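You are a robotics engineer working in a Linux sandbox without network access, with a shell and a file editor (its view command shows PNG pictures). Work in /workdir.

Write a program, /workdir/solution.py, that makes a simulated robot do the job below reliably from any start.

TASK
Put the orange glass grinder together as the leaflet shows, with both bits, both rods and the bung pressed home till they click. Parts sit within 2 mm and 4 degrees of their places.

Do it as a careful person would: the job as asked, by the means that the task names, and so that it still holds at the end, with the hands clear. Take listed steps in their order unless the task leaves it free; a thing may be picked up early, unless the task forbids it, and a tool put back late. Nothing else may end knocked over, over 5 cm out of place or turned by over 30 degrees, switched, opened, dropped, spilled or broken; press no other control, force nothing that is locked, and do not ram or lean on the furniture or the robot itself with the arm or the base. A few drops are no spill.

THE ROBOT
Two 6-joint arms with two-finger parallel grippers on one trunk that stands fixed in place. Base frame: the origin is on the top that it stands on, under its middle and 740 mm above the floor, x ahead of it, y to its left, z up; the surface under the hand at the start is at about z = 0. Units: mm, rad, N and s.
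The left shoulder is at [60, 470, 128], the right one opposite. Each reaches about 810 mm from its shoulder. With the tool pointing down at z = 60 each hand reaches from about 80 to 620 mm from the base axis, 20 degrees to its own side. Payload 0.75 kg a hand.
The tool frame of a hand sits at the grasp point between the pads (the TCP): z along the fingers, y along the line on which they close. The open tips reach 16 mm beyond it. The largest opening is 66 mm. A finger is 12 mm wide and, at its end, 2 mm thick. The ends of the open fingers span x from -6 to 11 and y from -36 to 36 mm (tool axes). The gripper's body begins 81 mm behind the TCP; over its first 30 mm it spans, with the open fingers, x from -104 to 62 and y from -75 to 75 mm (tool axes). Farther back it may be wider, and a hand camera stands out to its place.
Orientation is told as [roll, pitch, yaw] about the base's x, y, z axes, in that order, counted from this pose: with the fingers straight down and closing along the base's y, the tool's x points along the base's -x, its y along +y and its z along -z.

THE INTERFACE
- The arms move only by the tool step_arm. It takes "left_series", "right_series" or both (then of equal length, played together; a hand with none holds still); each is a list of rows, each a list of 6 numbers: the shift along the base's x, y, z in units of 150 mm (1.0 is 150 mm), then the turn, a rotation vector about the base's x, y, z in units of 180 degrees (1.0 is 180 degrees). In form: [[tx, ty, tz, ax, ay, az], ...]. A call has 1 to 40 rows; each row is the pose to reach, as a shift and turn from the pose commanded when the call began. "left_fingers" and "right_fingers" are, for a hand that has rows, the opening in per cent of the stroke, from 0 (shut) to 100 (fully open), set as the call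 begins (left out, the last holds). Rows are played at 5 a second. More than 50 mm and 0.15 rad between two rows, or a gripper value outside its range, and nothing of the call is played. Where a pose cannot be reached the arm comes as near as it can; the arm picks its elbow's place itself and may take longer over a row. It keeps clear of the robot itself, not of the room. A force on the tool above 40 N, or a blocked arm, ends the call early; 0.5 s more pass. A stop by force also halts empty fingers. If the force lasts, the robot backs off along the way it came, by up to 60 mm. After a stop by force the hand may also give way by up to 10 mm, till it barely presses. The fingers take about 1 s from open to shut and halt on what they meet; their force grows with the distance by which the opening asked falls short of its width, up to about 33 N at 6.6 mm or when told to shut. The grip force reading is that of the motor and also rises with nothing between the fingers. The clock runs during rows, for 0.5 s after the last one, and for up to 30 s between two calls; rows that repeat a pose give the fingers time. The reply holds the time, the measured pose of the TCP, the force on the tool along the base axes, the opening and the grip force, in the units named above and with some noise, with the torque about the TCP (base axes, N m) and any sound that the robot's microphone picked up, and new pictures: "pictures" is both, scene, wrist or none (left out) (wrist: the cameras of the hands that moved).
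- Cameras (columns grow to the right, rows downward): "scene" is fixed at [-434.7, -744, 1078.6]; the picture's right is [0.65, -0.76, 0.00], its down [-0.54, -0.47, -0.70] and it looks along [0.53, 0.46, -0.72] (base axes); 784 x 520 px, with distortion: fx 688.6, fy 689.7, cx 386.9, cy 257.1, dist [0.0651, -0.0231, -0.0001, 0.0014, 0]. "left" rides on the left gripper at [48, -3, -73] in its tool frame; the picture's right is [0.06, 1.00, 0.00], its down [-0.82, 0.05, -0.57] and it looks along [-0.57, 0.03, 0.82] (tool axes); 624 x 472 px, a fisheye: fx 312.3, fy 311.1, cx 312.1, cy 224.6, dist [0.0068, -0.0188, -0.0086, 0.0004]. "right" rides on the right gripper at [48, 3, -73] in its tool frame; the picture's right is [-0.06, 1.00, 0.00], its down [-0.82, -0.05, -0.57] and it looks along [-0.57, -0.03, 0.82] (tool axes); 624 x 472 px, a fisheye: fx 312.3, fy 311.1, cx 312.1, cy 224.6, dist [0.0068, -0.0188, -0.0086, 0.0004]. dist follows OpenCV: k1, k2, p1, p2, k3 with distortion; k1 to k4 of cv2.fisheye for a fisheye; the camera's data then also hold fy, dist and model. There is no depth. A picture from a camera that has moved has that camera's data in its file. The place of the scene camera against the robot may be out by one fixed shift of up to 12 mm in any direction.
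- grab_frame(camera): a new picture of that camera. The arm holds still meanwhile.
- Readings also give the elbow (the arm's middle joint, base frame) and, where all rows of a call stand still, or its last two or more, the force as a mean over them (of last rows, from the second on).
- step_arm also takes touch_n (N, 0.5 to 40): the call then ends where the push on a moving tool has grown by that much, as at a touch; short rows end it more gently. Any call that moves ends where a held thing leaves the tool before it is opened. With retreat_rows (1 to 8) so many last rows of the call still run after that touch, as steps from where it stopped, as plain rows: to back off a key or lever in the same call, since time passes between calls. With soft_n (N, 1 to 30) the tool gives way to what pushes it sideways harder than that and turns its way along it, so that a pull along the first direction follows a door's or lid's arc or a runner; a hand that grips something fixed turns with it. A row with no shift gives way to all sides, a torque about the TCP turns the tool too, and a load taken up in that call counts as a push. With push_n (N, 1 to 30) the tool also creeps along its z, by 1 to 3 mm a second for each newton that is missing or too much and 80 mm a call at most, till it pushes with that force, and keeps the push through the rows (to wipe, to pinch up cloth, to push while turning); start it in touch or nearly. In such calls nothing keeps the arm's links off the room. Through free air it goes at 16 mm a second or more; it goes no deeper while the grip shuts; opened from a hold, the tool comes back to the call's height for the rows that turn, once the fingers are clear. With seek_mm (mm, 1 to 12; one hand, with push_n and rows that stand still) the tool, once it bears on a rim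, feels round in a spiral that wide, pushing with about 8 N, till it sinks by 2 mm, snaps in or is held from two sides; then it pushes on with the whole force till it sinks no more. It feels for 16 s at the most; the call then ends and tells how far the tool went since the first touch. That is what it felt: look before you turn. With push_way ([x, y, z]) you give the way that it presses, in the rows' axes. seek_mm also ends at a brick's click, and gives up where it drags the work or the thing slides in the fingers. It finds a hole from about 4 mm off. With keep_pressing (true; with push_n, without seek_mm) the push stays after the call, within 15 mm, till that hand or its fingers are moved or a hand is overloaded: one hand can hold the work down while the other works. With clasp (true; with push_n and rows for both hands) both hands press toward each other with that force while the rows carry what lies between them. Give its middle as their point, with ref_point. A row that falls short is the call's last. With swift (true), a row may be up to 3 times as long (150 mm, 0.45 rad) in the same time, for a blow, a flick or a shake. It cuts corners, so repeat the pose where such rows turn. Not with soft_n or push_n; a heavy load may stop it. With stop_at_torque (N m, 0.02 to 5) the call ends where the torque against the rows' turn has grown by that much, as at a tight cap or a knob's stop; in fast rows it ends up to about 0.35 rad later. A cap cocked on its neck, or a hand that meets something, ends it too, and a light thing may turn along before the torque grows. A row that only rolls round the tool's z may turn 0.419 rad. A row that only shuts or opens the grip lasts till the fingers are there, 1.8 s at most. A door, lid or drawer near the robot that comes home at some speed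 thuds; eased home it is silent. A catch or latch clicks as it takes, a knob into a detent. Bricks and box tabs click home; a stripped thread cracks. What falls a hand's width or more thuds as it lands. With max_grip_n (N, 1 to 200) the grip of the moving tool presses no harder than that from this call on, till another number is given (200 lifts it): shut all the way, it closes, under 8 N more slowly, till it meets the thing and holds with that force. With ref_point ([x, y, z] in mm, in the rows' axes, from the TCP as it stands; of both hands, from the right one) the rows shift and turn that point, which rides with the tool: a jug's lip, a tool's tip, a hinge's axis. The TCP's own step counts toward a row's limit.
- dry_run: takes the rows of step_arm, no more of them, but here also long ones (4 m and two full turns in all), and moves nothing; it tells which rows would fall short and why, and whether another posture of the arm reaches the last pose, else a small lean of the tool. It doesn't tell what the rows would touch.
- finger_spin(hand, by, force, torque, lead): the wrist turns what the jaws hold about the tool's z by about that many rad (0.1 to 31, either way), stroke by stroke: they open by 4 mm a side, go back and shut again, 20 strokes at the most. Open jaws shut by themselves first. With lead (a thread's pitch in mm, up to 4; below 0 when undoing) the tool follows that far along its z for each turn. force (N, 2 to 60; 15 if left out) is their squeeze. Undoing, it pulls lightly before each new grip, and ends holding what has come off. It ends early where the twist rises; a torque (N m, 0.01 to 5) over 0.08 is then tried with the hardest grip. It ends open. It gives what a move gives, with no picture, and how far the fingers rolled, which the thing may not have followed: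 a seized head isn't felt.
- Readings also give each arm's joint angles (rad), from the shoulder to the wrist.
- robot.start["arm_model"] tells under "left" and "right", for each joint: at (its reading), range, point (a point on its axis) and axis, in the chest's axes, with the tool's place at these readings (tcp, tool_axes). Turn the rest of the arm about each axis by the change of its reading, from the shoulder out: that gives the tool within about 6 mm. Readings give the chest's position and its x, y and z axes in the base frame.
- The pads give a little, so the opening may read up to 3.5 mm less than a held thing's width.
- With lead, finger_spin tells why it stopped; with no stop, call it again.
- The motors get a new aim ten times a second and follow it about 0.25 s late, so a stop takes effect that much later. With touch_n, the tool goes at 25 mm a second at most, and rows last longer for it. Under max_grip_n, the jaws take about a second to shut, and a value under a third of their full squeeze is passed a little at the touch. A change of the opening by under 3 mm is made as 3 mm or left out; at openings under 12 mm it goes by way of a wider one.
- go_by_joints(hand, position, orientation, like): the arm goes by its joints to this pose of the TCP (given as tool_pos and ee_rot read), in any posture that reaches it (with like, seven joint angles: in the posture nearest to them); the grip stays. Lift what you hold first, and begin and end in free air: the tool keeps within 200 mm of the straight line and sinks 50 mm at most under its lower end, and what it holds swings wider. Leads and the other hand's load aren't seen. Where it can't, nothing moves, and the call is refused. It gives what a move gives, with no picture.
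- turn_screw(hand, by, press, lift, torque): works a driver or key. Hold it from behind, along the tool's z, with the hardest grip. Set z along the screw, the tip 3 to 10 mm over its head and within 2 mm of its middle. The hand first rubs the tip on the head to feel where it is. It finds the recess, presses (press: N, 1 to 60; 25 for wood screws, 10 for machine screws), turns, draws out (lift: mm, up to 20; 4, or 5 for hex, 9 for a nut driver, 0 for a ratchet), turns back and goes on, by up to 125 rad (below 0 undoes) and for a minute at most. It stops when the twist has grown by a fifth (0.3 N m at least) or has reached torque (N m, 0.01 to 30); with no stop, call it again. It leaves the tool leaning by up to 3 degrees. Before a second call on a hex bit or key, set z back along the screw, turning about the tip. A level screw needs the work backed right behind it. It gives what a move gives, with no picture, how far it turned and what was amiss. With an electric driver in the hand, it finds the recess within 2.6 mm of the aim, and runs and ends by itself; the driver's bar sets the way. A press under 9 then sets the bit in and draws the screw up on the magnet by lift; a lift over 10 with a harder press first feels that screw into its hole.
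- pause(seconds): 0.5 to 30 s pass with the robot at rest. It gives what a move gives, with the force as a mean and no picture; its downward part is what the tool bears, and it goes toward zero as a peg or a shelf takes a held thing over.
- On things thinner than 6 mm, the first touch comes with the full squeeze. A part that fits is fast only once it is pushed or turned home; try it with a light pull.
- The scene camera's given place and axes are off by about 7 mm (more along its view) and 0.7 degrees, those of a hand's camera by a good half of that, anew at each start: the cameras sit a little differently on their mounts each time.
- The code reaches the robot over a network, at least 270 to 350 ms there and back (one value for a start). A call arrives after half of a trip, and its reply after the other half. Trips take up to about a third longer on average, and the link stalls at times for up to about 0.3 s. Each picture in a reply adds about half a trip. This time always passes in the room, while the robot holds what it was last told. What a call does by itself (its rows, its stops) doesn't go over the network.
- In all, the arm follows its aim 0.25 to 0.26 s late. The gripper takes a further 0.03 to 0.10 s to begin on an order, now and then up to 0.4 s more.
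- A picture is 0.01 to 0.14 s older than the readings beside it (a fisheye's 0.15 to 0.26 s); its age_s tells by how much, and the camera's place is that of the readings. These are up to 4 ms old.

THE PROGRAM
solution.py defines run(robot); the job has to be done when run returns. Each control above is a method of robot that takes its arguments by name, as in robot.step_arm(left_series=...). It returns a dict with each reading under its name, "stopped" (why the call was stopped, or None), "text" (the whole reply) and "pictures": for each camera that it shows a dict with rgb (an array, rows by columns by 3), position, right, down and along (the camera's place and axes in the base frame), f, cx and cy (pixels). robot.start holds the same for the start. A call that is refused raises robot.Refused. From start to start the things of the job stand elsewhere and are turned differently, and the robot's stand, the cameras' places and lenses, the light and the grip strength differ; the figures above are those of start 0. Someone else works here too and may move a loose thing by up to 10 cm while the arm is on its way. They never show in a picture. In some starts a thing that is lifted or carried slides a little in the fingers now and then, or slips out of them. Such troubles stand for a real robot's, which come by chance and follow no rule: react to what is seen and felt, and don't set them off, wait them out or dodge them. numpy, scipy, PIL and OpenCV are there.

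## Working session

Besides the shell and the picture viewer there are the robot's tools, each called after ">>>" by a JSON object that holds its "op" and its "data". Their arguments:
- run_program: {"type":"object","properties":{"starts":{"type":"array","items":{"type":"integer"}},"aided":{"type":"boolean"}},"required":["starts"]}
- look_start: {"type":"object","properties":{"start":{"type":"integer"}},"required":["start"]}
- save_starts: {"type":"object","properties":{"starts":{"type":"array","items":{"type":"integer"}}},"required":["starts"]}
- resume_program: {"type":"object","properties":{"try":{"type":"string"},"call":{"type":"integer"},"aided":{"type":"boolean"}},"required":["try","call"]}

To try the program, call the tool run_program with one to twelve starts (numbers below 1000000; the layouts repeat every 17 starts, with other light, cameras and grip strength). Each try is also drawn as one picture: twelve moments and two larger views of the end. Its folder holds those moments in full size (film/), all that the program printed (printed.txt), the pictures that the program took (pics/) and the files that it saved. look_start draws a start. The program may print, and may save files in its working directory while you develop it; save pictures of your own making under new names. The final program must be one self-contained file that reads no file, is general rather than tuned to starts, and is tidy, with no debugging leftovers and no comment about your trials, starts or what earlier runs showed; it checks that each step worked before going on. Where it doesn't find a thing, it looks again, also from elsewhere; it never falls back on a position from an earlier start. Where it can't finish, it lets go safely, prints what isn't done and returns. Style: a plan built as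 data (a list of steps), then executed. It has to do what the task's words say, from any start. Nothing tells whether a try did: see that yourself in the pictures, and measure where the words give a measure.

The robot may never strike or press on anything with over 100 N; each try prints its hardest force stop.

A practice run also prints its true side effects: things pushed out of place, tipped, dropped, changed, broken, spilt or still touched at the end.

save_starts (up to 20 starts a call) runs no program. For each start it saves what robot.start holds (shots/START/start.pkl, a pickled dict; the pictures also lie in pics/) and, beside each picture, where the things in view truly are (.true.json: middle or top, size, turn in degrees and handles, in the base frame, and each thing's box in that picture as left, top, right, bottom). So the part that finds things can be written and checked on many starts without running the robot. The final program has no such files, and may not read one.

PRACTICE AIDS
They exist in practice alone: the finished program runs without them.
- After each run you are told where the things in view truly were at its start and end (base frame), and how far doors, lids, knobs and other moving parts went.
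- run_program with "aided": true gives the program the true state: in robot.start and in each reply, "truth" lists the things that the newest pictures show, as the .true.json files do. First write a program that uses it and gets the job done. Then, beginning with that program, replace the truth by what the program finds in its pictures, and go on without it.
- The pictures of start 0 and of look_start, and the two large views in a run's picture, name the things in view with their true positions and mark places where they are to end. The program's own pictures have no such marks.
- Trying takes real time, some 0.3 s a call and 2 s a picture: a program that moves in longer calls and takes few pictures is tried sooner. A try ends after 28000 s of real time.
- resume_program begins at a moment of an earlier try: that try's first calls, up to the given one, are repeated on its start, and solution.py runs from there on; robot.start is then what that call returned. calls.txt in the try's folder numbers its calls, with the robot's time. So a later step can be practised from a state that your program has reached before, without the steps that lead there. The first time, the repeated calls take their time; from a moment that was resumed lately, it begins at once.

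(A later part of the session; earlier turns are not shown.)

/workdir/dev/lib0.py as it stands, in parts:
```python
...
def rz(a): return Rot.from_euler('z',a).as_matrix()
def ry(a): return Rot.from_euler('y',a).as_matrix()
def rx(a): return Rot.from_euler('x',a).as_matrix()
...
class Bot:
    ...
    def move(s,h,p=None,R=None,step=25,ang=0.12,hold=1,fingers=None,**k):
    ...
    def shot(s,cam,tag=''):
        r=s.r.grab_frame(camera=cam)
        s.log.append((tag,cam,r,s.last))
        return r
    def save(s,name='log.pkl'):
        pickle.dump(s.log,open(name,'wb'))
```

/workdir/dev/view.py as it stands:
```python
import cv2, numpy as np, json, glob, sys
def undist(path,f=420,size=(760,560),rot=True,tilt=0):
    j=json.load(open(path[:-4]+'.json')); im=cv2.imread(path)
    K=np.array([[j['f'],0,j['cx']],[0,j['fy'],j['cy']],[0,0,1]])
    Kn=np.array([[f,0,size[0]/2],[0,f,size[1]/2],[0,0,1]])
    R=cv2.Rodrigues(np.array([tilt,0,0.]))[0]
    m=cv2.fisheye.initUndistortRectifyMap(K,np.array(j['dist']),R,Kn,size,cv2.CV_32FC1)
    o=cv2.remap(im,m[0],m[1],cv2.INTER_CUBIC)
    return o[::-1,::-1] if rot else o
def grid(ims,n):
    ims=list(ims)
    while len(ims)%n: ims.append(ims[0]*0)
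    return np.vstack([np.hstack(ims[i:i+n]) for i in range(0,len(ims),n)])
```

```bash
cd /workdir/dev; cat > kin.py <<'EOF'
import numpy as np
from scipy.spatial.transform import Rotation as Rot
R0=np.diag([-1.,1,-1])
IDX=[0,1,3,4,5,6]
class Kin:
    def __init__(s,m,chest=(0.2,0,128.1)):
        s.q0=np.array(m['at'])[IDX]; s.pt=np.array(m['point'])[IDX]+np.array(chest); s.ax=np.array(m['axis'])[IDX]
        s.ax/=np.linalg.norm(s.ax,axis=1)[:,None]
        s.p=np.array(m['tcp'])+np.array(chest); s.R=Rot.from_matrix(np.array(m['tool_axes']).T).as_matrix()
    def fk(s,q):
        R=np.eye(3);t=np.zeros(3);A=[];P=[]
        for i in range(6):
            A.append(R@s.ax[i]);P.append(R@s.pt[i]+t)
            Ri=Rot.from_rotvec(s.ax[i]*(q[i]-s.q0[i])).as_matrix()
            t=t+R@(s.pt[i]-Ri@s.pt[i]);R=R@Ri
        p=R@s.p+t
        A=np.array(A);P=np.array(P)
        return p,R@s.R,np.vstack([np.cross(A,p-P).T,A.T]),P,A
    def ik(s,p,R,q):
        q=np.array(q,float)
        for i in range(20):
            a,b,J,_,_=s.fk(q)
            e=np.r_[p-a,Rot.from_matrix(R@b.T).as_rotvec()]
            q+=np.linalg.solve(J,e)
            if np.abs(e).max()<1e-6: break
        return q
def rd(r,h):
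    return np.array(r[h+'_tool_pos']),Rot.from_euler('xyz',r[h+'_ee_rot']).as_matrix()@R0,np.array(r[h+'_joint angles'])[IDX]
EOF
cat > an1.py <<'EOF'
import pickle
from kin import *
np.set_printoptions(precision=2,suppress=True,linewidth=200)
am,L=pickle.load(open('../runs/005_start1/log.pkl','rb'))
K=Kin(am['right'])
for h in ('right','left'):
  K2=Kin(am[h]); p,R,J,P,A=K2.fk(np.array([0,0,np.pi/2,0,0,0])); print(h,p,R,P,A,sep='\n')
S=pickle.load(open('../shots/1/start.pkl','rb'))
pc=np.array(S['right_tool_pos'])*0+[250,-60,190]
E=[];T=[];Q=[];Dd=[]
for t,c,r in L:
    p,R,q=rd(r,'right'); a,b,J,_,_=K.fk(q); Dd.append(np.r_[p-a,1000*Rot.from_matrix(R@b.T).as_rotvec()])
    qc=K.ik(pc+c[:3],Rot.from_rotvec(c[3:]).as_matrix()@R0,q)
    E.append((qc-q)*1000); Q.append(qc*1000)
    T.append(J.T@np.r_[np.array(r['right_force'])/1000,r['right_moment']])
E=np.array(E);T=np.array(T);Q=np.array(Q)
print(np.mean(Dd,0),np.std(Dd,0))
for j in range(6):
    a=np.polyfit(E[:,j],T[:,j],1); print(j,a*[1000,1],np.std(T[:,j]-np.polyval(a,E[:,j])),E[:,j].min(),E[:,j].max(),T[:,j].min(),T[:,j].max())
np.set_printoptions(precision=1)
for i in list(range(36,82)): print(Q[i,:3]-Q[0,:3],E[i],T[i,:3])
EOF
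python3 an1.py
```

```text
right
[ 619.43 -470.    428.22]
[[ 0.  0.  1.]
 [ 0.  1. -0.]
 [-1.  0.  0.]]
[[  60.2  -470.     80.1 ]
 [  60.2  -470.    128.1 ]
 [ 119.72 -470.03  428.17]
 [ 319.7  -470.02  428.13]
 [ 419.71 -469.94  428.15]
 [ 524.42 -470.    428.2 ]]
[[ 0.  0.  1.]
 [-0.  1.  0.]
 [-0.  1.  0.]
 [ 1. -0.  0.]
 [-0.  1. -0.]
 [ 1.  0.  0.]]
left
[619.47 470.01 428.13]
[[ 0.  0.  1.]
 [-0.  1. -0.]
 [-1. -0.  0.]]
[[ 60.2  470.    80.1 ]
 [ 60.2  470.   128.1 ]
 [119.73 469.99 428.14]
 [319.78 469.98 428.13]
 [419.75 470.01 428.08]
 [524.46 469.98 428.12]]
[[ 0.  0. -1.]
 [ 0.  1.  0.]
 [ 0.  1.  0.]
 [-1.  0.  0.]
 [ 0.  1.  0.]
 [-1.  0.  0.]]
[-0.08 -0.06 -0.1  -0.27 -0.57  0.06] [0.3  0.22 0.31 1.09 1.05 0.95]
0 [-59.66  -0.16] 0.22837578068055195 -8.04641891026936 3.953581089730651 -0.8069143769502221 0.6193464551044128
1 [24.25  0.37] 1.0076567228237583 -30.50284437520506 15.526486223285286 -1.866754620681636 2.177587472055927
2 [-322.33    1.02] 1.6606323893772126 -9.56710865262722 18.446183209965163 -4.296572761213452 4.201533445791115
3 [ 2.58 -0.01] 0.11829213456987306 -4.272002660310195 10.745563486292475 -0.3345060782725093 0.2668223949693104
4 [224.99   2.9 ] 1.3946821012012047 -24.890909320041345 -3.8602832497041106 -3.0214246630352655 2.5711435244750462
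5 [-4.7 -0. ] 0.02413059405118184 -9.908444766505653 7.095793586152643 -0.0811412202446901 0.06367525220434767
[12.1 -9.3 14.1] [ -6.   -4.4  -5.2   3.7 -11.5  -2.8] [0.3 0.8 1.1]
[ 9.  -7.  10.6] [ -5.   -2.1  -6.7   3.7 -10.3  -2.9] [0.1 1.3 2.5]
[ 6.  -4.7  7.1] [ -5.    0.3  -7.2   3.7 -10.1  -1.9] [0.1 1.8 3.1]
[ 3.  -2.4  3.6] [ -6.    2.6  -6.7   3.7 -10.9  -3.9] [0.4 1.6 3. ]
[ 4.4  2.7 -4.1] [ -4.7   7.7  -5.4   3.7 -10.3  -2.5] [0.1 1.1 3.1]
[  5.8   7.9 -11.9] [-3.3 10.8 -8.1  3.7 -9.7 -1.1] [0.2 1.  3.7]
[  7.2  13.  -19.7] [ -1.9  13.   -6.    3.7 -10.    0.2] [-0.2  0.8  3.7]
[  8.5  18.2 -27.6] [ -0.5  12.2  -4.8   3.7 -11.3   1.6] [-0.4  1.   3. ]
[  9.9  23.4 -35.5] [ 0.8 12.4 -5.8  3.7 -9.6  2. ] [0.2 1.5 4.1]
[ 11.2  28.6 -43.5] [  0.2  12.6  -4.8   3.7 -10.8   3.3] [-0.4  1.4  3.6]
[ 12.6  33.9 -51.6] [  1.5  10.9  -4.9   3.7 -10.    2.7] [-0.4  1.4  4.2]
[ 13.9  39.2 -59.8] [ 0.9 12.2 -7.   3.7 -8.1  2. ] [-0.3  1.3  3.8]
[ 15.2  44.5 -68. ] [ 1.2 12.5 -7.3  3.7 -9.2  3.3] [-0.1  1.2  3.8]
[ 16.6  49.9 -76.3] [  0.5  10.9  -4.6   3.7 -11.3   1.7] [0.2 1.6 4. ]
[ 15.2  44.5 -68. ] [ -0.8   5.5   5.7   3.7 -14.2   0.3] [-0.4 -0.3  0.8]
[ 13.9  39.2 -59.8] [ -2.1   0.2  12.    3.7 -17.1  -1. ] [ 0.1 -1.6 -2.3]
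[ 12.6  33.9 -51.6] [ -5.5  -5.1  11.1   3.7 -16.   -2.3] [ 0.3 -1.4 -2.8]
[ 11.2  28.6 -43.5] [ -4.8 -10.4  17.2   3.7 -18.8  -3.7] [-0.4 -1.  -2.5]
[  9.9  23.4 -35.5] [ -6.2 -15.6  11.2   3.7 -16.6  -5. ] [ 0.2 -0.9 -3.1]
[  8.5  18.2 -27.6] [ -5.5 -20.8   9.2   3.7 -16.3  -5.4] [ 0.1 -0.6 -3. ]
[  7.2  13.  -19.7] [ -6.9 -24.    8.    3.7 -15.   -4.8] [ 0.2 -0.9 -3.9]
[  5.8   7.9 -11.9] [ -5.3 -27.2  10.9   3.7 -16.7  -4.1] [ 0.1 -0.4 -4.1]
[ 4.4  2.7 -4.1] [ -6.7 -24.3   2.6   3.7 -13.3  -3.5] [ 0.2 -0.4 -3.9]
[ 3.  -2.4  3.6] [ -6.  -29.4  10.3   3.7 -15.9  -3.9] [-0.1 -0.3 -3.5]
[ 1.6 -7.4 11.2] [ -5.4 -28.5   9.9   3.7 -15.5  -3.3] [ 0.1  0.1 -3.5]
[  0.2 -12.5  18.8] [ -5.9 -30.5  10.5   3.7 -14.   -4.7] [ 0.4 -0.6 -3.9]
[ -1.2 -17.5  26.3] [ -7.3 -28.5   9.    3.7 -15.5  -4.1] [ 0.2 -0.7 -4. ]
[ -2.6 -22.5  33.7] [ -4.7 -28.5  12.5   3.7 -18.   -2.6] [-0.3 -0.3 -3.8]
[ -4.1 -27.5  41.1] [ -6.1 -27.5  11.9   3.7 -18.4  -4. ] [ 0.3 -0.6 -4.2]
[ -5.5 -32.5  48.5] [ -4.6 -24.5  10.2   3.7 -18.8  -1.4] [-0.  -0.3 -3.9]
[ -7.  -37.4  55.8] [ -6.  -27.4  12.5   3.7 -19.1  -2.9] [ 0.3 -0.3 -3.6]
[ -8.4 -42.3  63. ] [ -3.5 -28.3  12.8   3.7 -18.4  -2.4] [ 0.1 -0.6 -3.9]
[ -9.9 -47.2  70.2] [ -5.  -26.2   8.9   3.7 -16.7  -2.8] [ 0.1 -0.2 -3.5]
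[-11.4 -52.1  77.3] [ -3.4 -30.1  16.1   3.7 -19.   -2.3] [ 0.4  0.2 -2.6]
[ -9.9 -47.2  70.2] [ -2.  -25.2   7.9   3.7 -16.7  -0.8] [ 0.1 -0.4 -3.5]
[ -8.4 -42.3  63. ] [ -0.5 -18.3   0.8   3.7 -14.4   0.6] [-0.1  1.8  1.4]
[ -7.  -37.4  55.8] [ -0.  -13.4   0.5   3.7 -14.1   0.1] [0.  1.9 2.3]
[ -5.5 -32.5  48.5] [ -0.6  -8.5  -0.8   3.7 -13.8   0.6] [-0.6  1.6  2.6]
[ -4.1 -27.5  41.1] [  0.9  -3.5   2.9   3.7 -16.4   2. ] [-0.   1.6  2.8]
[ -2.6 -22.5  33.7] [  0.3   1.5   0.5   3.7 -14.    3.4] [-0.1  1.6  3.2]
[ -1.2 -17.5  26.3] [ -0.3   6.5   2.    3.7 -15.5   2.9] [-0.4  1.2  3.5]
[  0.2 -12.5  18.8] [  0.1   9.5   3.5   3.7 -14.    2.3] [0.  1.3 3.9]
[ 1.6 -7.4 11.2] [  1.6  13.5  -3.1   3.7 -13.5   1.7] [-0.2  1.4  3.9]
[ 3.  -2.4  3.6] [  1.    9.6   3.3   3.7 -15.9   3.1] [-0.7  1.2  3.9]
[ 3.  -2.4 -1.3] [ -1.    9.6  -1.6   3.7 -11.    2.1] [-0.1  0.9  2.6]
[ 3.  -2.5 -6.3] [ -1.    9.5  -2.6   3.7 -13.    2.1] [0.1 1.7 3.9]
```

```bash
cd /workdir/dev; cat > p00_head.py <<'EOF'
import itertools

import cv2
import numpy as np
from scipy.ndimage import gaussian_filter1d
from scipy.spatial.transform import Rotation

DEG = np.pi / 180
EX, EY, EZ = np.eye(3)


# ------------------------------------------------------------------ geometry

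def turn(vector):
    """Rotation matrix of a rotation vector."""
    return cv2.Rodrigues(np.asarray(vector, float))[0]


def frame(position=(0, 0, 0), rotation=None):
    T = np.eye(4)
    T[:3, 3] = position
    if rotation is not None:
        T[:3, :3] = rotation
    return T


def inverse(T):
    return frame(-T[:3, :3].T @ T[:3, 3], T[:3, :3].T)


def apply(T, points):
    return np.asarray(points, float) @ T[:3, :3].T + T[:3, 3]


def nudge(T, d):
    """T shifted by d[:3] and turned by d[3:], both in its own axes."""
    return T @ frame(d[:3], turn(d[3:]))


def offset(A, B):
    """The d for which nudge(A, d) is B."""
    T = inverse(A) @ B
    return np.r_[T[:3, 3], Rotation.from_matrix(T[:3, :3]).as_rotvec()]


def skew(v):
    return np.array([[0, -v[2], v[1]], [v[2], 0, -v[0]], [-v[1], v[0], 0.0]])


def carry(T):
    """Matrix that turns a nudge of a frame into the nudge of a frame riding on it at T."""
    R = T[:3, :3].T
    return np.block([[R, -R @ skew(T[:3, 3])], [np.zeros((3, 3)), R]])


def unit(v):
    v = np.asarray(v, float)
    return v / np.maximum(np.linalg.norm(v, axis=-1, keepdims=True), 1e-12)


def angle_between(a, b):
    return float(np.arccos(np.clip(unit(a) @ unit(b), -1, 1)))


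def spread(*sigmas):
    """Covariance of a pose from three sigmas in mm and three in degrees."""
    return np.diag(np.square(np.array(sigmas) * [1, 1, 1, DEG, DEG, DEG]))

EOF
cat > meas0.py <<'EOF'
exec(open('p00_head.py').read())
import json,glob,pickle
from scipy.optimize import least_squares
np.set_printoptions(precision=2,suppress=True,linewidth=200)
def load(f):
    j=json.load(open(f[:-4]+'.json')); j['rgb']=cv2.imread(f)[:,:,::-1].copy(); return j
def camT(j): return frame(j['position'],Rotation.from_matrix(np.array([j['right'],j['down'],j['along']]).T).as_matrix())
def proj(j,P):
    r=np.hypot(P[...,0],P[...,1]); t=np.arctan2(r,P[...,2]); k=j['dist']; t2=t*t
    s=t*(1+t2*(k[0]+t2*(k[1]+t2*(k[2]+t2*k[3]))))/np.maximum(r,1e-9)
    return np.stack([j['f']*s*P[...,0]+j['cx'],j['fy']*s*P[...,1]+j['cy']],-1)
def rectify(j,Tco,z,half,sc):
    g=np.arange(-half,half,1/sc); X,Y=np.meshgrid(g,-g)
    uv=proj(j,apply(Tco,np.stack([X,Y,X*0+z],-1))).astype('f4')
    im=cv2.remap(j['rgb'][:,:,::-1].copy(),uv[...,0],uv[...,1],cv2.INTER_CUBIC)
    im=cv2.convertScaleAbs(im,alpha=1.4)
    for v in range(-half//10*10,half,10):
        p=int((v+half)*sc)
        cv2.line(im,(p,0),(p,8),(255,255,255));cv2.line(im,(0,p),(8,p),(255,255,255))
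        if v%20==0: cv2.putText(im,str(v),(p-8,20),0,.35,(0,0,0));cv2.putText(im,str(-v),(10,p+3),0,.35,(0,0,0))
    return im
def pnp(j,T0,P,uv):
    r=least_squares(lambda d:(proj(j,apply(nudge(T0,d),P))-uv).ravel(),np.zeros(6))
    print('res',r.fun,'d',r.x*[1,1,1,57.3,57.3,57.3]); return nudge(T0,r.x)
if __name__=='__main__':
    d='../runs/004_start1/pics/'
    j=load(d+'006_right.png'); W=frame([244,-48,0],turn(EZ*-155*DEG)); T0=inverse(camT(j))@W
    P=np.array([[85,-95,76],[85,95,76],[-85,95,76],[-85,-95,76]]); print(proj(j,apply(T0,P))*1.3)
    T=pnp(j,T0,P,np.array([[468.5,41.5],[243,177],[358.5,370],[582,236]])/1.3)
    a=rectify(j,T,76,100,4)
    j=load(d+'022_right.png'); W=frame([111,-276,0],turn(EZ*76*DEG)); T0=inverse(camT(j))@W
    P=np.array([[1,-1,0],[1,1,0],[-1,1,0],[-1,-1,0]])*64.5+[0,0,8]; print(proj(j,apply(T0,P))*1.3)
    T=pnp(j,T0,P,(np.array([[518,1592],[557,1350],[306,1316],[277,1559]])-[0,1228])/1.3)
    b=rectify(j,T,8,80,5)
    cv2.imwrite('../tmp/a.png',np.hstack([a,b]))
EOF
python3 meas0.py
```

```text
[[477.34  41.29]
 [242.43 166.82]
 [355.84 371.63]
 [588.81 250.19]]
res [-2.87  0.42 -0.65 -2.37  2.28 -0.72  1.02  2.69] d [ 1.89  2.11 -7.99  0.65  0.37  2.63]
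[[515.19 369.65]
 [565.07 131.14]
 [316.17  83.63]
 [276.83 327.88]]
res [-0.14  0.32 -0.31 -0.12  0.1  -0.34  0.35  0.12] d [-2.47  0.7  -0.13 -0.39 -1.    2.52]
```

View /workdir/tmp/a.png

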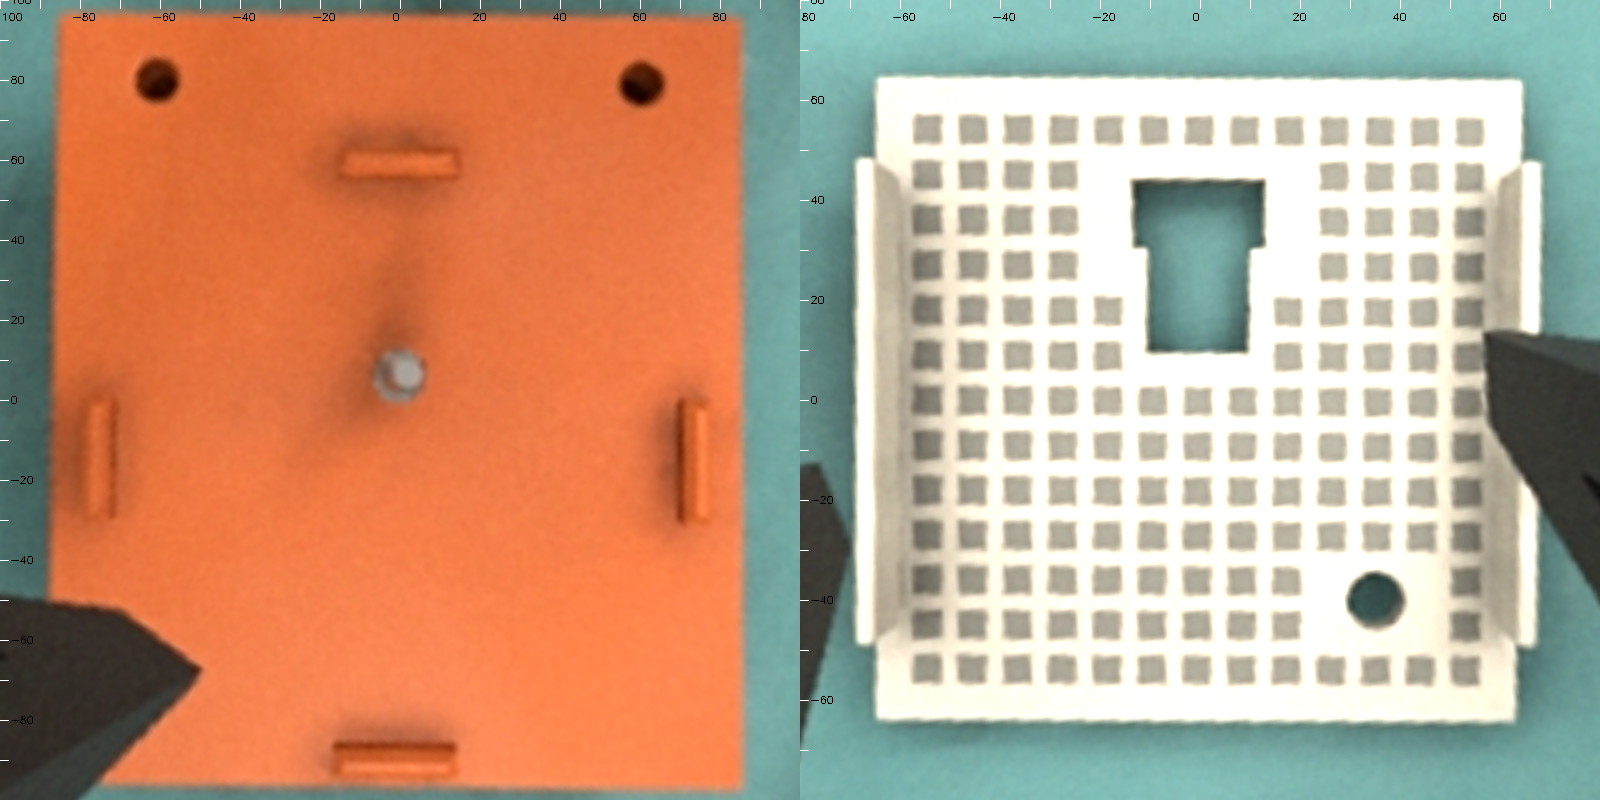

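```bash
cd /workdir/dev; cat > p10_shape.py <<'EOF'

# ------------------------------------------------------------------ shapes

COLOURS = dict(table=(78, 120, 116), orange=(180, 85, 45), white=(200, 192, 180), black=(48, 46, 45),
               grey=(125, 120, 112), red=(140, 25, 25), yellow=(190, 160, 50), brass=(150, 110, 35),
               steel=(115, 110, 108), wood=(160, 128, 78), hole=(30, 20, 15))
DARK = 15.0


def tone(colour):
    return np.log(np.asarray(COLOURS[colour], float) + DARK)


class Shape:
    """A rigid thing made of boxes and upright cylinders, with sample points on its edges."""

    def __init__(self, pitch):
        self.pitch = pitch
        self.boxes, self.posts, self.limbs = [], [], []
        self.points, self.tangents, self.inward = np.zeros((3, 0, 3))
        self.trust = np.zeros(0)

    def edge(self, points, tangents, trust, inward=(0, 0, 0)):
        self.points = np.vstack([self.points, points])
        self.tangents = np.vstack([self.tangents, np.broadcast_to(tangents, points.shape)])
        self.inward = np.vstack([self.inward, np.broadcast_to(inward, points.shape)])
        self.trust = np.r_[self.trust, np.full(len(points), float(trust))]

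    def stations(self, length):
        n = max(1, int(length / self.pitch + 0.43))
        return (np.arange(n) + 0.5) / n

    def line(self, a, b, trust=1.0):
        a, b = np.array(a, float), np.array(b, float)
        self.edge(a + np.outer(self.stations(np.linalg.norm(b - a)), b - a), unit(b - a), trust)

    def ring(self, x, y, z, r, trust=1.0):
        a = 2 * np.pi * self.stations(2 * np.pi * r * max(1, self.pitch / 1.5))
        c, s = np.cos(a), np.sin(a)
        self.edge(np.c_[x + r * c, y + r * s, z + 0 * a], np.c_[-s, c, 0 * a], trust)

    def box(self, xs, ys, zs, colour, trust=1.0, foot=0.0):
        xs, ys = sorted(xs), sorted(ys)
        self.boxes.append(np.r_[xs[0], ys[0], zs[0], xs[1], ys[1], zs[1], tone(colour)])
        corners = [(xs[0], ys[0]), (xs[1], ys[0]), (xs[1], ys[1]), (xs[0], ys[1])]
        for a, b in zip(corners, corners[1:] + corners[:1]):
            if trust:
                self.line(a + (zs[1],), b + (zs[1],), trust)
                self.line(a + (zs[0],), a + (zs[1],), trust)
            if foot:
                self.line(a + (zs[0],), b + (zs[0],), foot)

    def post(self, x, y, r, zs, colour, trust=1.0, foot=0.0, side=None):
        self.posts.append(np.r_[x, y, r, zs, tone(colour)])
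        side = trust if side is None else side
        if trust:
            self.ring(x, y, zs[1], r, trust)
        if foot:
            self.ring(x, y, zs[0], r, foot)
        if side:
            for s in self.stations((zs[1] - zs[0]) * max(1, self.pitch / 1.5)):
                self.limbs.append((x, y, zs[0] + s * (zs[1] - zs[0]), r, side))

    def hole(self, x, y, r, z, colour="hole", trust=1.0):
        self.post(x, y, r, (z - 0.3, z + 0.01), colour, trust, side=0)

    def spot(self, x, y, z, half, trust):
        """A dark square printed on a light top."""
        for way in (EX, EY, -EX, -EY):
            self.edge(np.array([[x, y, z]]) + half * way, np.cross(EZ, way), trust, -way)

    def samples(self, eye):
        """Edge points as seen from eye: places, tangents, the way into printed squares, weights."""
        points, tangents, inward, trust = [self.points], [self.tangents], [self.inward], [self.trust]
        if self.limbs:
            limbs = np.array(self.limbs)
            to_eye = eye[:2] - limbs[:, :2]
            ratio = limbs[:, 3] / np.maximum(np.linalg.norm(to_eye, axis=1), 1e-6)
            for sign in (1, -1):
                a = np.arctan2(to_eye[:, 1], to_eye[:, 0]) + sign * np.arccos(np.minimum(ratio, 1))
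                points.append(limbs[:, :3] + limbs[:, 3:4] * np.c_[np.cos(a), np.sin(a), 0 * a])
                tangents.append(np.tile(EZ, (len(a), 1)))
                inward.append(np.zeros((len(a), 3)))
                trust.append(limbs[:, 4] * (ratio < 0.6))
        return [np.concatenate(v) for v in (points, tangents, inward, trust)]

    def cast(self, eye, rays, shrink=0.0):
        """First hits of rays from eye: distances, normals, tones."""
        n = len(rays)
        rays = np.where(np.abs(rays) < 1e-9, 1e-9, rays)
        best, normal, tones = np.full(n, np.inf), np.zeros((n, 3)), np.zeros((n, 3))
        for b in self.boxes:
            t0, t1 = (b[:3] + shrink - eye) / rays, (b[3:6] - shrink - eye) / rays
            near = np.minimum(t0, t1)
            t = near.max(1)
            hit = (t < np.maximum(t0, t1).min(1)) & (t > 0) & (t < best)
            best[hit], tones[hit] = t[hit], b[6:]
            normal[hit] = -np.sign(rays[hit]) * (near[hit] == t[hit, None])
        flat = np.sum(rays[:, :2] ** 2, 1)
        for p in self.posts:
            o = eye[:2] - p[:2]
            mid = -(rays[:, :2] @ o) / flat
            square = mid ** 2 - (o @ o - (p[2] - shrink) ** 2) / flat
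            half = np.sqrt(np.maximum(square, 0))
            t0, t1 = (p[3] + shrink - eye[2]) / rays[:, 2], (p[4] - shrink - eye[2]) / rays[:, 2]
            t = np.maximum(mid - half, np.minimum(t0, t1))
            hit = (square > 0) & (t < np.minimum(mid + half, np.maximum(t0, t1))) & (t > 0) & (t < best)
            best[hit], tones[hit] = t[hit], p[5:]
            wall = np.c_[(o + t[hit, None] * rays[hit, :2]) / p[2], np.zeros(hit.sum())]
            normal[hit] = np.where((t == mid - half)[hit, None], wall, -np.sign(rays[hit, 2:]) * EZ)
        return best, normal, tones


def cast_all(bodies, rays, shrink=0.0):
    """First hits of camera rays on (shape, pose in the camera) pairs; also which body was hit."""
    n = len(rays)
    best, normal, tones, which = np.full(n, np.inf), np.zeros((n, 3)), np.zeros((n, 3)), np.full(n, -1)
    for i, (shape, T) in enumerate(bodies):
        t, nrm, col = shape.cast(inverse(T)[:3, 3], rays @ T[:3, :3], shrink)
        hit = t < best
        best[hit], normal[hit], tones[hit], which[hit] = t[hit], nrm[hit] @ T[:3, :3].T, col[hit], i
    return best, normal, tones, which

EOF
cat > p20_picture.py <<'EOF'

# ------------------------------------------------------------------ pictures

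class Picture:
    """One camera picture with its lens; `clear` marks the pixels that show the room."""

    def __init__(self, data):
        self.rgb = np.asarray(data["rgb"]).astype(np.float32)
        self.focal = np.array([data["f"], data.get("fy", data["f"])])
        self.centre = np.array([data["cx"], data["cy"]])
        self.dist = np.array(data.get("dist", [0, 0, 0, 0, 0]), float)
        self.fisheye = data.get("model") == "fisheye"
        axes = np.array([data["right"], data["down"], data["along"]], float).T
        self.read = frame(data["position"], Rotation.from_matrix(axes).as_matrix())
        rows, columns = self.rgb.shape[:2]
        self.clear = np.zeros((rows, columns), np.uint8)
        self.clear[3:-3, 3:-3] = 1
        if self.fisheye:
            v, u = np.mgrid[:rows, :columns]
            self.clear[np.hypot(u - self.centre[0], v - self.centre[1]) > 0.98 * self.focal[0]] = 0

    def bend(self, t):
        k, s = self.dist, t * t
        if self.fisheye:
            return t * (1 + s * (k[0] + s * (k[1] + s * (k[2] + s * k[3]))))
        return t * (1 + s * (k[0] + s * k[1]))

    def project(self, P):
        r = np.maximum(np.hypot(P[..., 0], P[..., 1]), 1e-9)
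        t = np.minimum(np.arctan2(r, P[..., 2]), 1.5 if self.fisheye else 0.9)
        return P[..., :2] * (self.bend(t if self.fisheye else np.tan(t)) / r)[..., None] * self.focal + self.centre

    def rays(self, pixels):
        m = (np.asarray(pixels, float) - self.centre) / self.focal
        r = np.maximum(np.linalg.norm(m, axis=-1, keepdims=True), 1e-9)
        t = np.minimum(r, 1.4)
        for _ in range(6):
            t = np.minimum(t + r - self.bend(t), 1.5)
        t = t if self.fisheye else np.arctan(t)
        return np.concatenate([m / r * np.sin(t), np.cos(t)], -1)

    def shows(self, pixels):
        rows, columns = self.clear.shape
        u = np.clip(np.rint(pixels[..., 0]), 0, columns - 1).astype(int)
        v = np.clip(np.rint(pixels[..., 1]), 0, rows - 1).astype(int)
        return self.clear[v, u] > 0

    def colours(self, pixels):
        pixels = pixels.astype(np.float32)
        return cv2.remap(self.rgb, pixels[..., 0], pixels[..., 1], cv2.INTER_CUBIC, borderMode=cv2.BORDER_REPLICATE)


class Outline:
    """The edges of a body that a picture should show, and the edges found near them."""

    WEIGH = np.eye(3) - 0.4 / 3

    def __init__(self, picture, shape, T, others, up):
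        self.picture = picture
        points, tangents, inward, trust = shape.samples(inverse(T)[:3, 3])
        P = apply(T, points)
        pixels = picture.project(P)
        along = (picture.project(P + 0.1 * tangents @ T[:3, :3].T) - pixels) / 0.1
        normals = unit(along) @ np.array([[0, 1], [-1, 0]])
        index = np.flatnonzero((trust > 0) & picture.shows(pixels))
        bodies = [(shape, T)] + others
        depth = cast_all(bodies, unit(P[index]), 0.2)[0]
        index = index[depth > np.linalg.norm(P[index], axis=1) - 0.3]
        sides = []
        for sign in (-1, 1):
            t, normal, tones, _ = cast_all(bodies, picture.rays(pixels[index] + sign * 1.3 * normals[index]))
            tones = tones + np.log(0.6 + 0.4 * np.clip(normal @ up, -0.3, 1))[:, None]
            tones[np.isinf(t)] = tone("table")
            sides.append((np.minimum(t, 1e4), tones))
        change = sides[1][1] - sides[0][1]
        into = picture.project(P[index] + inward[index] @ T[:3, :3].T) - pixels[index]
        into = np.sum(into * normals[index], 1)
        printed = np.any(inward[index] != 0, axis=1)
        change[printed] = np.outer(np.sign(into[printed]), tone("grey") - tone("white"))
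        change = change @ self.WEIGH
        size = np.linalg.norm(change, axis=1)
        apart = np.abs(sides[1][0] - sides[0][0]) > 0.03 * sides[0][0]
        keep = np.where(printed, np.abs(into) > 0.6, (size > 0.08) | apart)
        self.index = index = index[keep]
        self.points, self.normals, self.pixels = points[index], normals[index], pixels[index]
        self.way = unit(change[keep]) * (size[keep] > 0.08)[:, None]
        self.size = size[keep]
        length = np.linalg.norm(along[index], axis=1) * min(shape.pitch, 3.0)
        self.weight = trust[index] * np.minimum(1, length / 4) * np.clip(self.size / 0.4, 0.3, 1)
        self.slopes = self.derivative(T)

    def derivative(self, T):
        """Pixels that each point moves across its edge for a nudge of the body."""
        P = apply(T, self.points)
        moves = [self.picture.project(P + 0.05 * T[:3, k]) - self.picture.project(P - 0.05 * T[:3, k]) for k in range(3)]
        shift = np.stack([np.sum(m * self.normals, 1) for m in moves], 1) / 0.1
        return np.c_[shift, np.cross(self.points, shift)]

    def search(self, reach, count=4):
        """Keeps the best edges within reach pixels of each point: their offsets and strengths."""
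        steps = np.arange(-np.ceil(reach) - 3, np.ceil(reach) + 3.1, 0.5)
        spots = self.pixels[:, None] + steps[:, None] * self.normals[:, None]
        along = (self.normals @ np.array([[0, -1], [1, 0]]))[:, None]
        profile = sum(self.picture.colours(spots + k * along) for k in (-1.1, 0, 1.1)) / 3
        slope = gaussian_filter1d(profile, 1.3, axis=1, order=1) * 2
        level = np.maximum(gaussian_filter1d(profile, 4, axis=1), 0) + DARK
        relative = (slope / level) @ self.WEIGH
        signed = np.einsum("nsc,nc->ns", relative, self.way)
        whole = np.linalg.norm(relative, axis=2)
        strength = np.maximum(signed, 0) / np.maximum(whole, 1e-6)
        strength = np.where(self.size[:, None] > 0.08, 0.25 + 0.75 * strength ** 2, 0.6)
        strength *= whole ** 2 / (whole ** 2 + (0.025 + 0.04 * self.size[:, None]) ** 2)
        sharp = np.linalg.norm(slope, axis=2)
        a, b, c = sharp[:, :-2], sharp[:, 1:-1], sharp[:, 2:]
        peak = (b > a) & (b >= c) & self.picture.shows(spots[:, 1:-1]) & (np.abs(steps[1:-1]) <= reach)
        where = steps[1:-1] + 0.25 * (a - c) / np.minimum(a - 2 * b + c, -1e-6)
        strength = strength[:, 1:-1] * peak
        best = np.argsort(-strength, axis=1)[:, :count]
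        self.found = np.take_along_axis(where, best, 1)
        self.strength = np.take_along_axis(strength, best, 1)

    def match(self, moved, sigma):
        """For points moved by so many pixels: the gap to the best edge, and how well it agrees."""
        gaps = self.found - moved[..., None]
        merit = self.strength * np.exp(-0.5 * (gaps / sigma) ** 2)
        best = merit.argmax(-1)[..., None]
        return np.take_along_axis(gaps, best, -1)[..., 0], np.take_along_axis(merit, best, -1)[..., 0]


class Fit:
    """A body's pose in the camera, fitted to a picture from a guess with that covariance.

    `info` and `pull` are the normal equations of the picture alone, for a nudge of `pose`;
    `score` is the share of the expected edges that was found, `support` their amount.
    """

    NOISE = 0.55

    def __init__(self, picture, shape, guess, covariance, others=(), up=-EZ, seed=0):
        self.pose, self.score, self.support = guess, 0.0, 0.0
        self.info, self.pull = np.zeros((6, 6)), np.zeros(6)
        prior = np.linalg.inv(covariance)
        for stage, sigma in enumerate((1.6, 1.1, 0.7, 0.6)):
            self.outline = o = Outline(picture, shape, self.pose, list(others), up)
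            if o.weight.sum() < 4:
                self.score = self.support = 0.0
                return
            d = np.zeros(6)
            if stage == 0:
                doubt = np.sqrt(np.percentile(np.einsum("ni,ij,nj->n", o.slopes, covariance, o.slopes), 85))
                o.search(np.clip(3 * doubt, 4, 45), 4 if doubt < 4 else 7)
                d = self.explore(o, covariance, doubt, np.random.default_rng(seed))
            else:
                o.search(6 if stage == 1 else 3, 3)
            gone = offset(guess, self.pose)
            for _ in range(6):
                gap, merit = o.match(o.slopes @ d, sigma)
                weighted = o.slopes.T * (o.weight * merit / self.NOISE ** 2)
                self.info, self.pull = weighted @ o.slopes, weighted @ gap
                step = np.linalg.solve(self.info + prior, self.pull - prior @ (gone + d))
                d, self.pull = d + step, self.pull - self.info @ step
            self.pose = nudge(self.pose, d)
        self.gap, self.merit = o.match(o.slopes @ d, 0.9)
        self.support = float(o.weight @ self.merit)
        self.score = self.support / o.weight.sum()

    @staticmethod
    def explore(o, covariance, doubt, rng):
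        """The best nudge among many drawn from the covariance and then drawn closer together."""
        if doubt < 0.8:
            return np.zeros(6)
        pick = rng.permutation(len(o.weight))[:260]
        slopes, weight = o.slopes[pick], o.weight[pick] / o.weight[pick].sum()
        grid = np.arange(-60, 60.1, 0.5)
        gaps = o.found[pick, None] - grid[:, None]
        root = np.linalg.cholesky(covariance)
        draws = 1.3 * rng.standard_normal((2500 if doubt > 2.5 else 500, 6))
        draws[0] = 0
        sigma, scatter = max(1.5, 0.3 * doubt), 0.5
        for stage in range(7):
            table = np.max(o.strength[pick, None] * np.exp(-0.5 * (gaps / sigma) ** 2), axis=2)
            cells = np.clip(np.rint(draws @ (slopes @ root).T * 2 + 120), 0, 240).astype(int)
            value = table[np.arange(len(pick)), cells] @ weight - 0.002 * np.sum(draws ** 2, 1)
            best = draws[np.argsort(-value)[:max(4, 40 >> stage // 2)]]
            draws = np.vstack([best, np.repeat(best, 800 // len(best), 0)])
            draws[len(best):] += scatter * rng.standard_normal((len(draws) - len(best), 6)) * rng.random((len(draws) - len(best), 1))
            sigma, scatter = max(1.1, 0.75 * sigma), 0.7 * scatter
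        return root @ best[0]

EOF
cat > e4.py <<'EOF'
def run(robot):
    b=Bot(robot)
    th=robot.start['truth']
    def get(n): return [t for t in th if n in t['name']][0]
    camoff=np.array([48,3,-73.])
    rng=np.random.default_rng(1)
    def look(h,P,dist,yaw,pitch,roll,tag,down=22):
        R=rz(yaw*D)@ry(-pitch*D)@rx(roll*D)@R0
        d=R@np.array([-np.sin(down*D),0,np.cos(down*D)])
        p=np.array(P,float)-d*dist-R@camoff
        p[2]=max(p[2],175)
        r=b.move(h,p,R,hold=2,step=45,ang=0.14)
        print(tag,np.round(p),r[h+'_tool_pos'],r[h+'_ee_rot'],r[h+'_joint angles'])
        b.shot(h,tag)
    b.move('left',[300,330,260])
    b.move('right',[230,-420,150],hold=2)
    for o in (100,75,50,30,12,0):
        r=b.move('right',fingers=o,hold=6); print(r['right_grip_width'],r['right_finger_force']); b.shot('right','fing%d'%o)
    b.move('right',[250,-350,250],fingers=100)
    c=np.array(get('base')['centre']);c[2]=76
    for h,s in (('right',1),('left',-1)):
        for yaw,pitch,roll,dist in ((0,0,0,180),(0,-20,0,260),(60,0,0,180),(60,25,0,220),(60,45,0,220),(120,0,0,180),(170,0,0,200),(170,0,25,200),(110,15,30,230),(20,0,25,200),(-40,0,0,180),(-70,0,20,200),(-70,0,0,260),(0,0,0,180)):
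            look(h,c,dist,yaw*s,pitch,roll*s,'base')
        c2=np.array(get('grid' if h=='right' else 'pan')['centre'])
        for yaw,pitch,roll,dist in ((0,0,0,240),(60,0,0,240),(60,-20,0,240),(120,0,0,240),(30,10,20,240)):
            look(h,c2,dist,yaw*s,pitch,roll*s,'part')
        b.move(h,[250,-380*s,280],R0,step=45)
    b.save()
EOF
cat lib0.py e4.py > ../solution.py
```

```text
(no output)
```

>>> {"op": "run_program", "data": {"starts": [2,13], "aided": true}}

```text
start 2: the program ran to its end; ended at 150 s after 93 calls; force stops 0; side effects: none; picture: runs/006_start2/film.png
truly, at the start (base frame, mm): grinder motor base middle [194.0, -37.0, 63.0], turned -91.0 degrees; grinder water pan middle [144.0, 277.0, 13.0], turned -91.0 degrees; grinder work grid middle [139.0, -283.0, 12.0], turned -20.0 degrees; wick sponge middle [283.0, -161.0, 23.0], turned -172.0 degrees; splash shield middle [343.0, 319.0, 69.0], turned -84.0 degrees; large grinding bit middle [381.0, -130.0, 11.0], turned -25.0 degrees; small grinding bit middle [313.0, -421.0, 15.0], turned 36.0 degrees; filler bung middle [99.0, 83.0, 10.0], turned 7.0 degrees; shield rod middle [356.0, 200.0, 42.0], turned -84.0 degrees; shield rod middle [361.0, 150.0, 42.0], turned -84.0 degrees; draining stand middle [352.0, 240.0, 16.0], turned -84.0 degrees; grinder leaflet middle [550.0, -119.0, 133.0], turned -93.0 degrees
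truly, at the end (base frame, mm): grinder motor base middle [194.0, -37.0, 63.0], turned -91.0 degrees; grinder water pan middle [144.0, 277.0, 13.0], turned -91.0 degrees; grinder work grid middle [139.0, -283.0, 12.0], turned -20.0 degrees; wick sponge middle [283.0, -161.0, 23.0], turned -172.0 degrees; splash shield middle [343.0, 319.0, 69.0], turned -84.0 degrees; large grinding bit middle [381.0, -130.0, 11.0], turned -25.0 degrees; small grinding bit middle [313.0, -421.0, 15.0], turned 36.0 degrees; filler bung middle [99.0, 83.0, 10.0], turned 7.0 degrees; shield rod middle [356.0, 200.0, 42.0], turned -84.0 degrees; shield rod middle [361.0, 150.0, 42.0], turned -84.0 degrees; draining stand middle [352.0, 240.0, 16.0], turned -84.0 degrees; grinder leaflet middle [550.0, -119.0, 133.0], turned -93.0 degrees
004, 0.34, 1.051] [1.119, -0.244, 0.0, 2.054, 0.026, 1.674, 0.066]
part [ 163. -318.  175.] [163.8, -315.8, 174.8] [0.019, 0.01, 2.091] [0.979, -0.553, 0.0, 2.258, -0.002, 1.459, -1.112]
part [ 109. -362.  175.] [110.0, -362.0, 177.4] [0.324, -0.18, 0.527] [0.593, -1.066, 0.0, 2.508, 0.314, 1.503, 0.045]
base [175. -40. 175.] [174.8, -37.3, 170.9] [0.004, -0.009, 0.002] [1.351, 0.616, 0.0, 0.848, -0.009, 1.679, 1.351]
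base [205. -40. 251.] [187.5, -40.5, 212.9] [0.001, 0.168, -0.002] [1.265, 0.846, 0.0, 0.286, 0.18, 2.056, 1.342]
base [182. -22. 175.] [184.8, -22.7, 157.2] [0.005, 0.053, -1.04] [1.319, 0.602, 0.0, 0.916, 0.01, 1.674, 0.279]
base [148.  36. 180.] [146.9, 35.4, 189.1] [-0.002, -0.452, -1.059] [1.447, 0.024, 0.0, 1.74, -0.199, 0.965, 0.466]
base [133.  63. 175.] [134.3, 64.8, 177.4] [0.007, -0.792, -1.054] [1.562, -0.176, 0.0, 2.145, -0.71, 0.571, 1.0]
base [201. -19. 175.] [197.3, -17.3, 181.6] [-0.019, -0.022, -2.08] [1.285, 0.548, 0.0, 0.93, 0.03, 1.663, -0.794]
base [220. -29. 188.] [220.4, -29.6, 188.6] [-0.007, -0.014, -2.974] [1.255, 0.67, 0.0, 0.693, 0.012, 1.787, -1.717]
base [228. -76. 179.] [224.8, -36.8, 186.8] [-0.073, -0.009, -2.972] [1.257, 0.892, 0.0, 0.283, -0.002, 2.04, -1.717]
base [281.   4. 185.] [226.3, -35.4, 168.8] [-0.117, -0.037, -2.913] [1.244, 0.922, 0.0, 0.293, 0.026, 2.047, -1.66]
base [184.  14. 179.] [185.7, 15.5, 184.8] [-0.365, 0.031, -0.349] [1.192, 0.215, 0.0, 1.482, 0.281, 1.201, 0.777]
base [181. -52. 175.] [180.4, -49.9, 187.2] [-0.019, -0.031, 0.689] [1.356, 0.714, 0.0, 0.616, -0.037, 1.808, 2.037]
base [151. -50. 183.] [150.5, -52.4, 163.8] [-0.338, -0.04, 1.224] [1.52, 0.55, 0.0, 1.023, -0.328, 1.475, 2.752]
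base [180. -84. 244.] [165.0, -67.1, 226.3] [-0.167, 0.012, 1.225] [1.429, 0.833, 0.0, 0.264, -0.154, 1.951, 2.592]
base [175. -40. 175.] [173.8, -42.7, 158.1] [0.04, 0.024, 0.007] [1.347, 0.686, 0.0, 0.768, 0.016, 1.733, 1.354]
part [102. 274. 175.] [103.4, 273.6, 195.0] [-0.032, -0.007, 0.0] [1.353, -0.546, 0.0, 2.185, 0.002, 1.47, 1.351]
part [120. 312. 175.] [119.7, 313.4, 176.8] [-0.011, 0.007, -1.049] [1.192, -0.634, 0.0, 2.3, 0.012, 1.482, 0.141]
part [147. 265. 175.] [146.9, 267.7, 173.9] [0.002, 0.344, -1.051] [1.14, -0.209, 0.0, 2.021, 0.028, 1.672, 0.086]
part [162. 315. 175.] [163.1, 313.3, 174.2] [-0.024, 0.009, -2.096] [0.986, -0.543, 0.0, 2.255, 0.003, 1.457, -1.112]
part [111. 352. 175.] [112.7, 351.5, 178.2] [-0.328, -0.18, -0.524] [0.688, -1.028, 0.0, 2.498, 0.298, 1.447, 0.129]

start 13: the program ran to its end; ended at 143 s after 93 calls; force stops 0; side effects: none; picture: runs/006_start13/film.png
truly, at the start (base frame, mm): grinder motor base middle [177.0, 54.0, 63.0], turned -85.0 degrees; grinder water pan middle [-28.0, 287.0, 13.0], turned -95.0 degrees; grinder work grid middle [226.0, -200.0, 12.0], turned -133.0 degrees; wick sponge middle [48.0, -170.0, 23.0], turned -157.0 degrees; splash shield middle [285.0, 459.0, 69.0], turned -87.0 degrees; large grinding bit middle [269.0, -374.0, 11.0], turned 51.0 degrees; small grinding bit middle [-7.0, -254.0, 15.0], turned 35.0 degrees; filler bung middle [218.0, 232.0, 10.0], turned 175.0 degrees; shield rod middle [291.0, 339.0, 42.0], turned -87.0 degrees; shield rod middle [294.0, 289.0, 42.0], turned -87.0 degrees; draining stand middle [289.0, 379.0, 16.0], turned -87.0 degrees
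truly, at the end (base frame, mm): grinder motor base middle [177.0, 54.0, 63.0], turned -85.0 degrees; grinder water pan middle [-28.0, 287.0, 13.0], turned -95.0 degrees; grinder work grid middle [226.0, -200.0, 12.0], turned -133.0 degrees; wick sponge middle [48.0, -170.0, 23.0], turned -157.0 degrees; splash shield middle [285.0, 459.0, 69.0], turned -87.0 degrees; large grinding bit middle [269.0, -374.0, 11.0], turned 51.0 degrees; small grinding bit middle [-7.0, -254.0, 15.0], turned 35.0 degrees; filler bung middle [218.0, 232.0, 10.0], turned 175.0 degrees; shield rod middle [291.0, 339.0, 42.0], turned -87.0 degrees; shield rod middle [294.0, 289.0, 42.0], turned -87.0 degrees; draining stand middle [289.0, 379.0, 16.0], turned -87.0 degrees
0.328, 1.047] [1.009, 0.117, 0.0, 1.63, -0.002, 1.726, -0.038]
part [ 250. -235.  175.] [250.9, -230.8, 170.1] [0.021, 0.007, 2.091] [0.895, -0.138, 0.0, 1.923, 0.002, 1.381, -1.196]
part [ 196. -279.  175.] [195.9, -280.3, 179.8] [0.316, -0.173, 0.527] [0.712, -0.574, 0.0, 2.297, 0.298, 1.206, 0.08]
base [158.  51. 175.] [156.8, 53.3, 174.3] [0.011, -0.009, 0.005] [1.347, 0.248, 0.0, 1.424, -0.01, 1.478, 1.353]
base [188.  51. 251.] [186.1, 49.0, 250.8] [-0.005, 0.347, 0.0] [1.138, 0.386, 0.0, 1.002, 0.333, 1.883, 1.22]
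base [165.  69. 175.] [167.0, 67.3, 166.6] [-0.009, 0.036, -1.04] [1.302, 0.229, 0.0, 1.478, 0.019, 1.468, 0.258]
base [131. 127. 180.] [131.4, 128.0, 185.1] [0.009, -0.447, -1.064] [1.466, -0.272, 0.0, 2.072, -0.222, 0.942, 0.497]
base [116. 154. 175.] [116.6, 155.0, 178.6] [0.005, -0.793, -1.049] [1.649, -0.492, 0.0, 2.41, -0.719, 0.661, 1.052]
base [184.  72. 175.] [180.0, 74.2, 175.1] [-0.023, -0.014, -2.084] [1.265, 0.197, 0.0, 1.494, 0.024, 1.459, -0.822]
base [203.  62. 188.] [202.8, 60.5, 188.4] [-0.005, -0.009, -2.97] [1.232, 0.262, 0.0, 1.356, 0.007, 1.529, -1.74]
base [211.  15. 179.] [213.4, 20.2, 178.0] [-0.379, 0.0, -2.962] [1.264, 0.798, 0.0, 0.543, -0.059, 2.176, -1.724]
base [264.  95. 185.] [264.2, 93.0, 174.4] [-0.548, -0.237, -1.929] [0.873, 0.483, 0.0, 1.175, 0.464, 1.857, -1.075]
base [167. 105. 179.] [167.1, 106.0, 185.7] [-0.375, -0.005, -0.349] [1.152, -0.101, 0.0, 1.876, 0.286, 1.103, 0.703]
base [164.  39. 175.] [163.1, 43.1, 179.1] [-0.012, -0.026, 0.688] [1.346, 0.279, 0.0, 1.363, -0.028, 1.499, 2.035]
base [134.  41. 183.] [135.0, 36.2, 173.5] [-0.344, -0.026, 1.222] [1.546, 0.206, 0.0, 1.527, -0.339, 1.318, 2.833]
base [163.   7. 244.] [161.9, 8.8, 252.3] [-0.014, 0.017, 1.232] [1.354, 0.421, 0.0, 0.897, -0.002, 1.798, 2.585]
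base [158.  51. 175.] [156.0, 48.8, 166.1] [0.036, 0.023, 0.005] [1.34, 0.286, 0.0, 1.395, 0.016, 1.499, 1.342]
part [-70. 284. 175.] [-67.4, 283.0, 187.3] [-0.023, -0.009, -0.005] [2.187, -0.442, 0.0, 2.138, -0.019, 1.431, 2.183]
part [-52. 322. 175.] [-53.1, 322.9, 177.3] [-0.011, 0.003, -1.041] [2.218, -0.578, 0.0, 2.265, 0.009, 1.447, 1.176]
part [-25. 275. 175.] [-24.5, 279.5, 173.1] [0.0, 0.35, -1.049] [1.77, -0.316, 0.0, 2.126, 0.229, 1.599, 0.695]
part [-10. 325. 175.] [-9.7, 321.8, 177.4] [-0.007, 0.016, -2.096] [2.004, -0.641, 0.0, 2.302, 0.005, 1.497, -0.093]
part [-61. 362. 175.] [-60.7, 363.5, 177.2] [-0.351, -0.178, -0.523] [2.883, -0.829, 0.0, 2.442, -0.375, 1.405, 2.367]
```

```bash
cd /workdir/dev; ls -l --time-style=full-iso ../runs/006_start2/{solution.py,log.pkl,film.png} ../runs/006_start13/{solution.py,log.pkl,film.png} | cut -c30-; ls -l --time-style=full-iso ../runs/006_start2/pics/*.png | cut -c43-90 | head -14; head -6 ../runs/006_start2/printed.txt; python3 -c "
from view import *
import pickle
L=pickle.load(open('../runs/006_start2/log.pkl','rb'))
ims=[cv2.convertScaleAbs(l[2]['pictures']['right']['rgb'][:,:,::-1],alpha=2.2) for l in L[:6]]
cv2.imwrite('../tmp/a.png',grid(ims,3))
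"
```

```text
9982 1970-01-01 00:00:00.000000000 +0000 ../runs/006_start13/film.png
2844 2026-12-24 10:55:11.667397652 +0000 ../runs/006_start13/log.pkl
2916 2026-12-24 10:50:56.837615829 +0000 ../runs/006_start13/solution.py
1790 1970-01-01 00:00:00.000000000 +0000 ../runs/006_start2/film.png
3756 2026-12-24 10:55:14.795397802 +0000 ../runs/006_start2/log.pkl
2916 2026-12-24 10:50:57.912204251 +0000 ../runs/006_start2/solution.py
 00:00:00.000000000 +0000 ../runs/006_start2/pic
 00:00:00.000000000 +0000 ../runs/006_start2/pic
 00:00:00.000000000 +0000 ../runs/006_start2/pic
 00:00:00.000000000 +0000 ../runs/006_start2/pic
 00:00:00.000000000 +0000 ../runs/006_start2/pic
 00:00:00.000000000 +0000 ../runs/006_start2/pic
 00:00:00.000000000 +0000 ../runs/006_start2/pic
 00:00:00.000000000 +0000 ../runs/006_start2/pic
 00:00:00.000000000 +0000 ../runs/006_start2/pic
 00:00:00.000000000 +0000 ../runs/006_start2/pic
 00:00:00.000000000 +0000 ../runs/006_start2/pic
 00:00:00.000000000 +0000 ../runs/006_start2/pic
 00:00:00.000000000 +0000 ../runs/006_start2/pic
 00:00:00.000000000 +0000 ../runs/006_start2/pic
66.1 0.0
50.0 0.1
32.9 0.1
20.0 0.0
7.9 0.1
0.0 21.1
```

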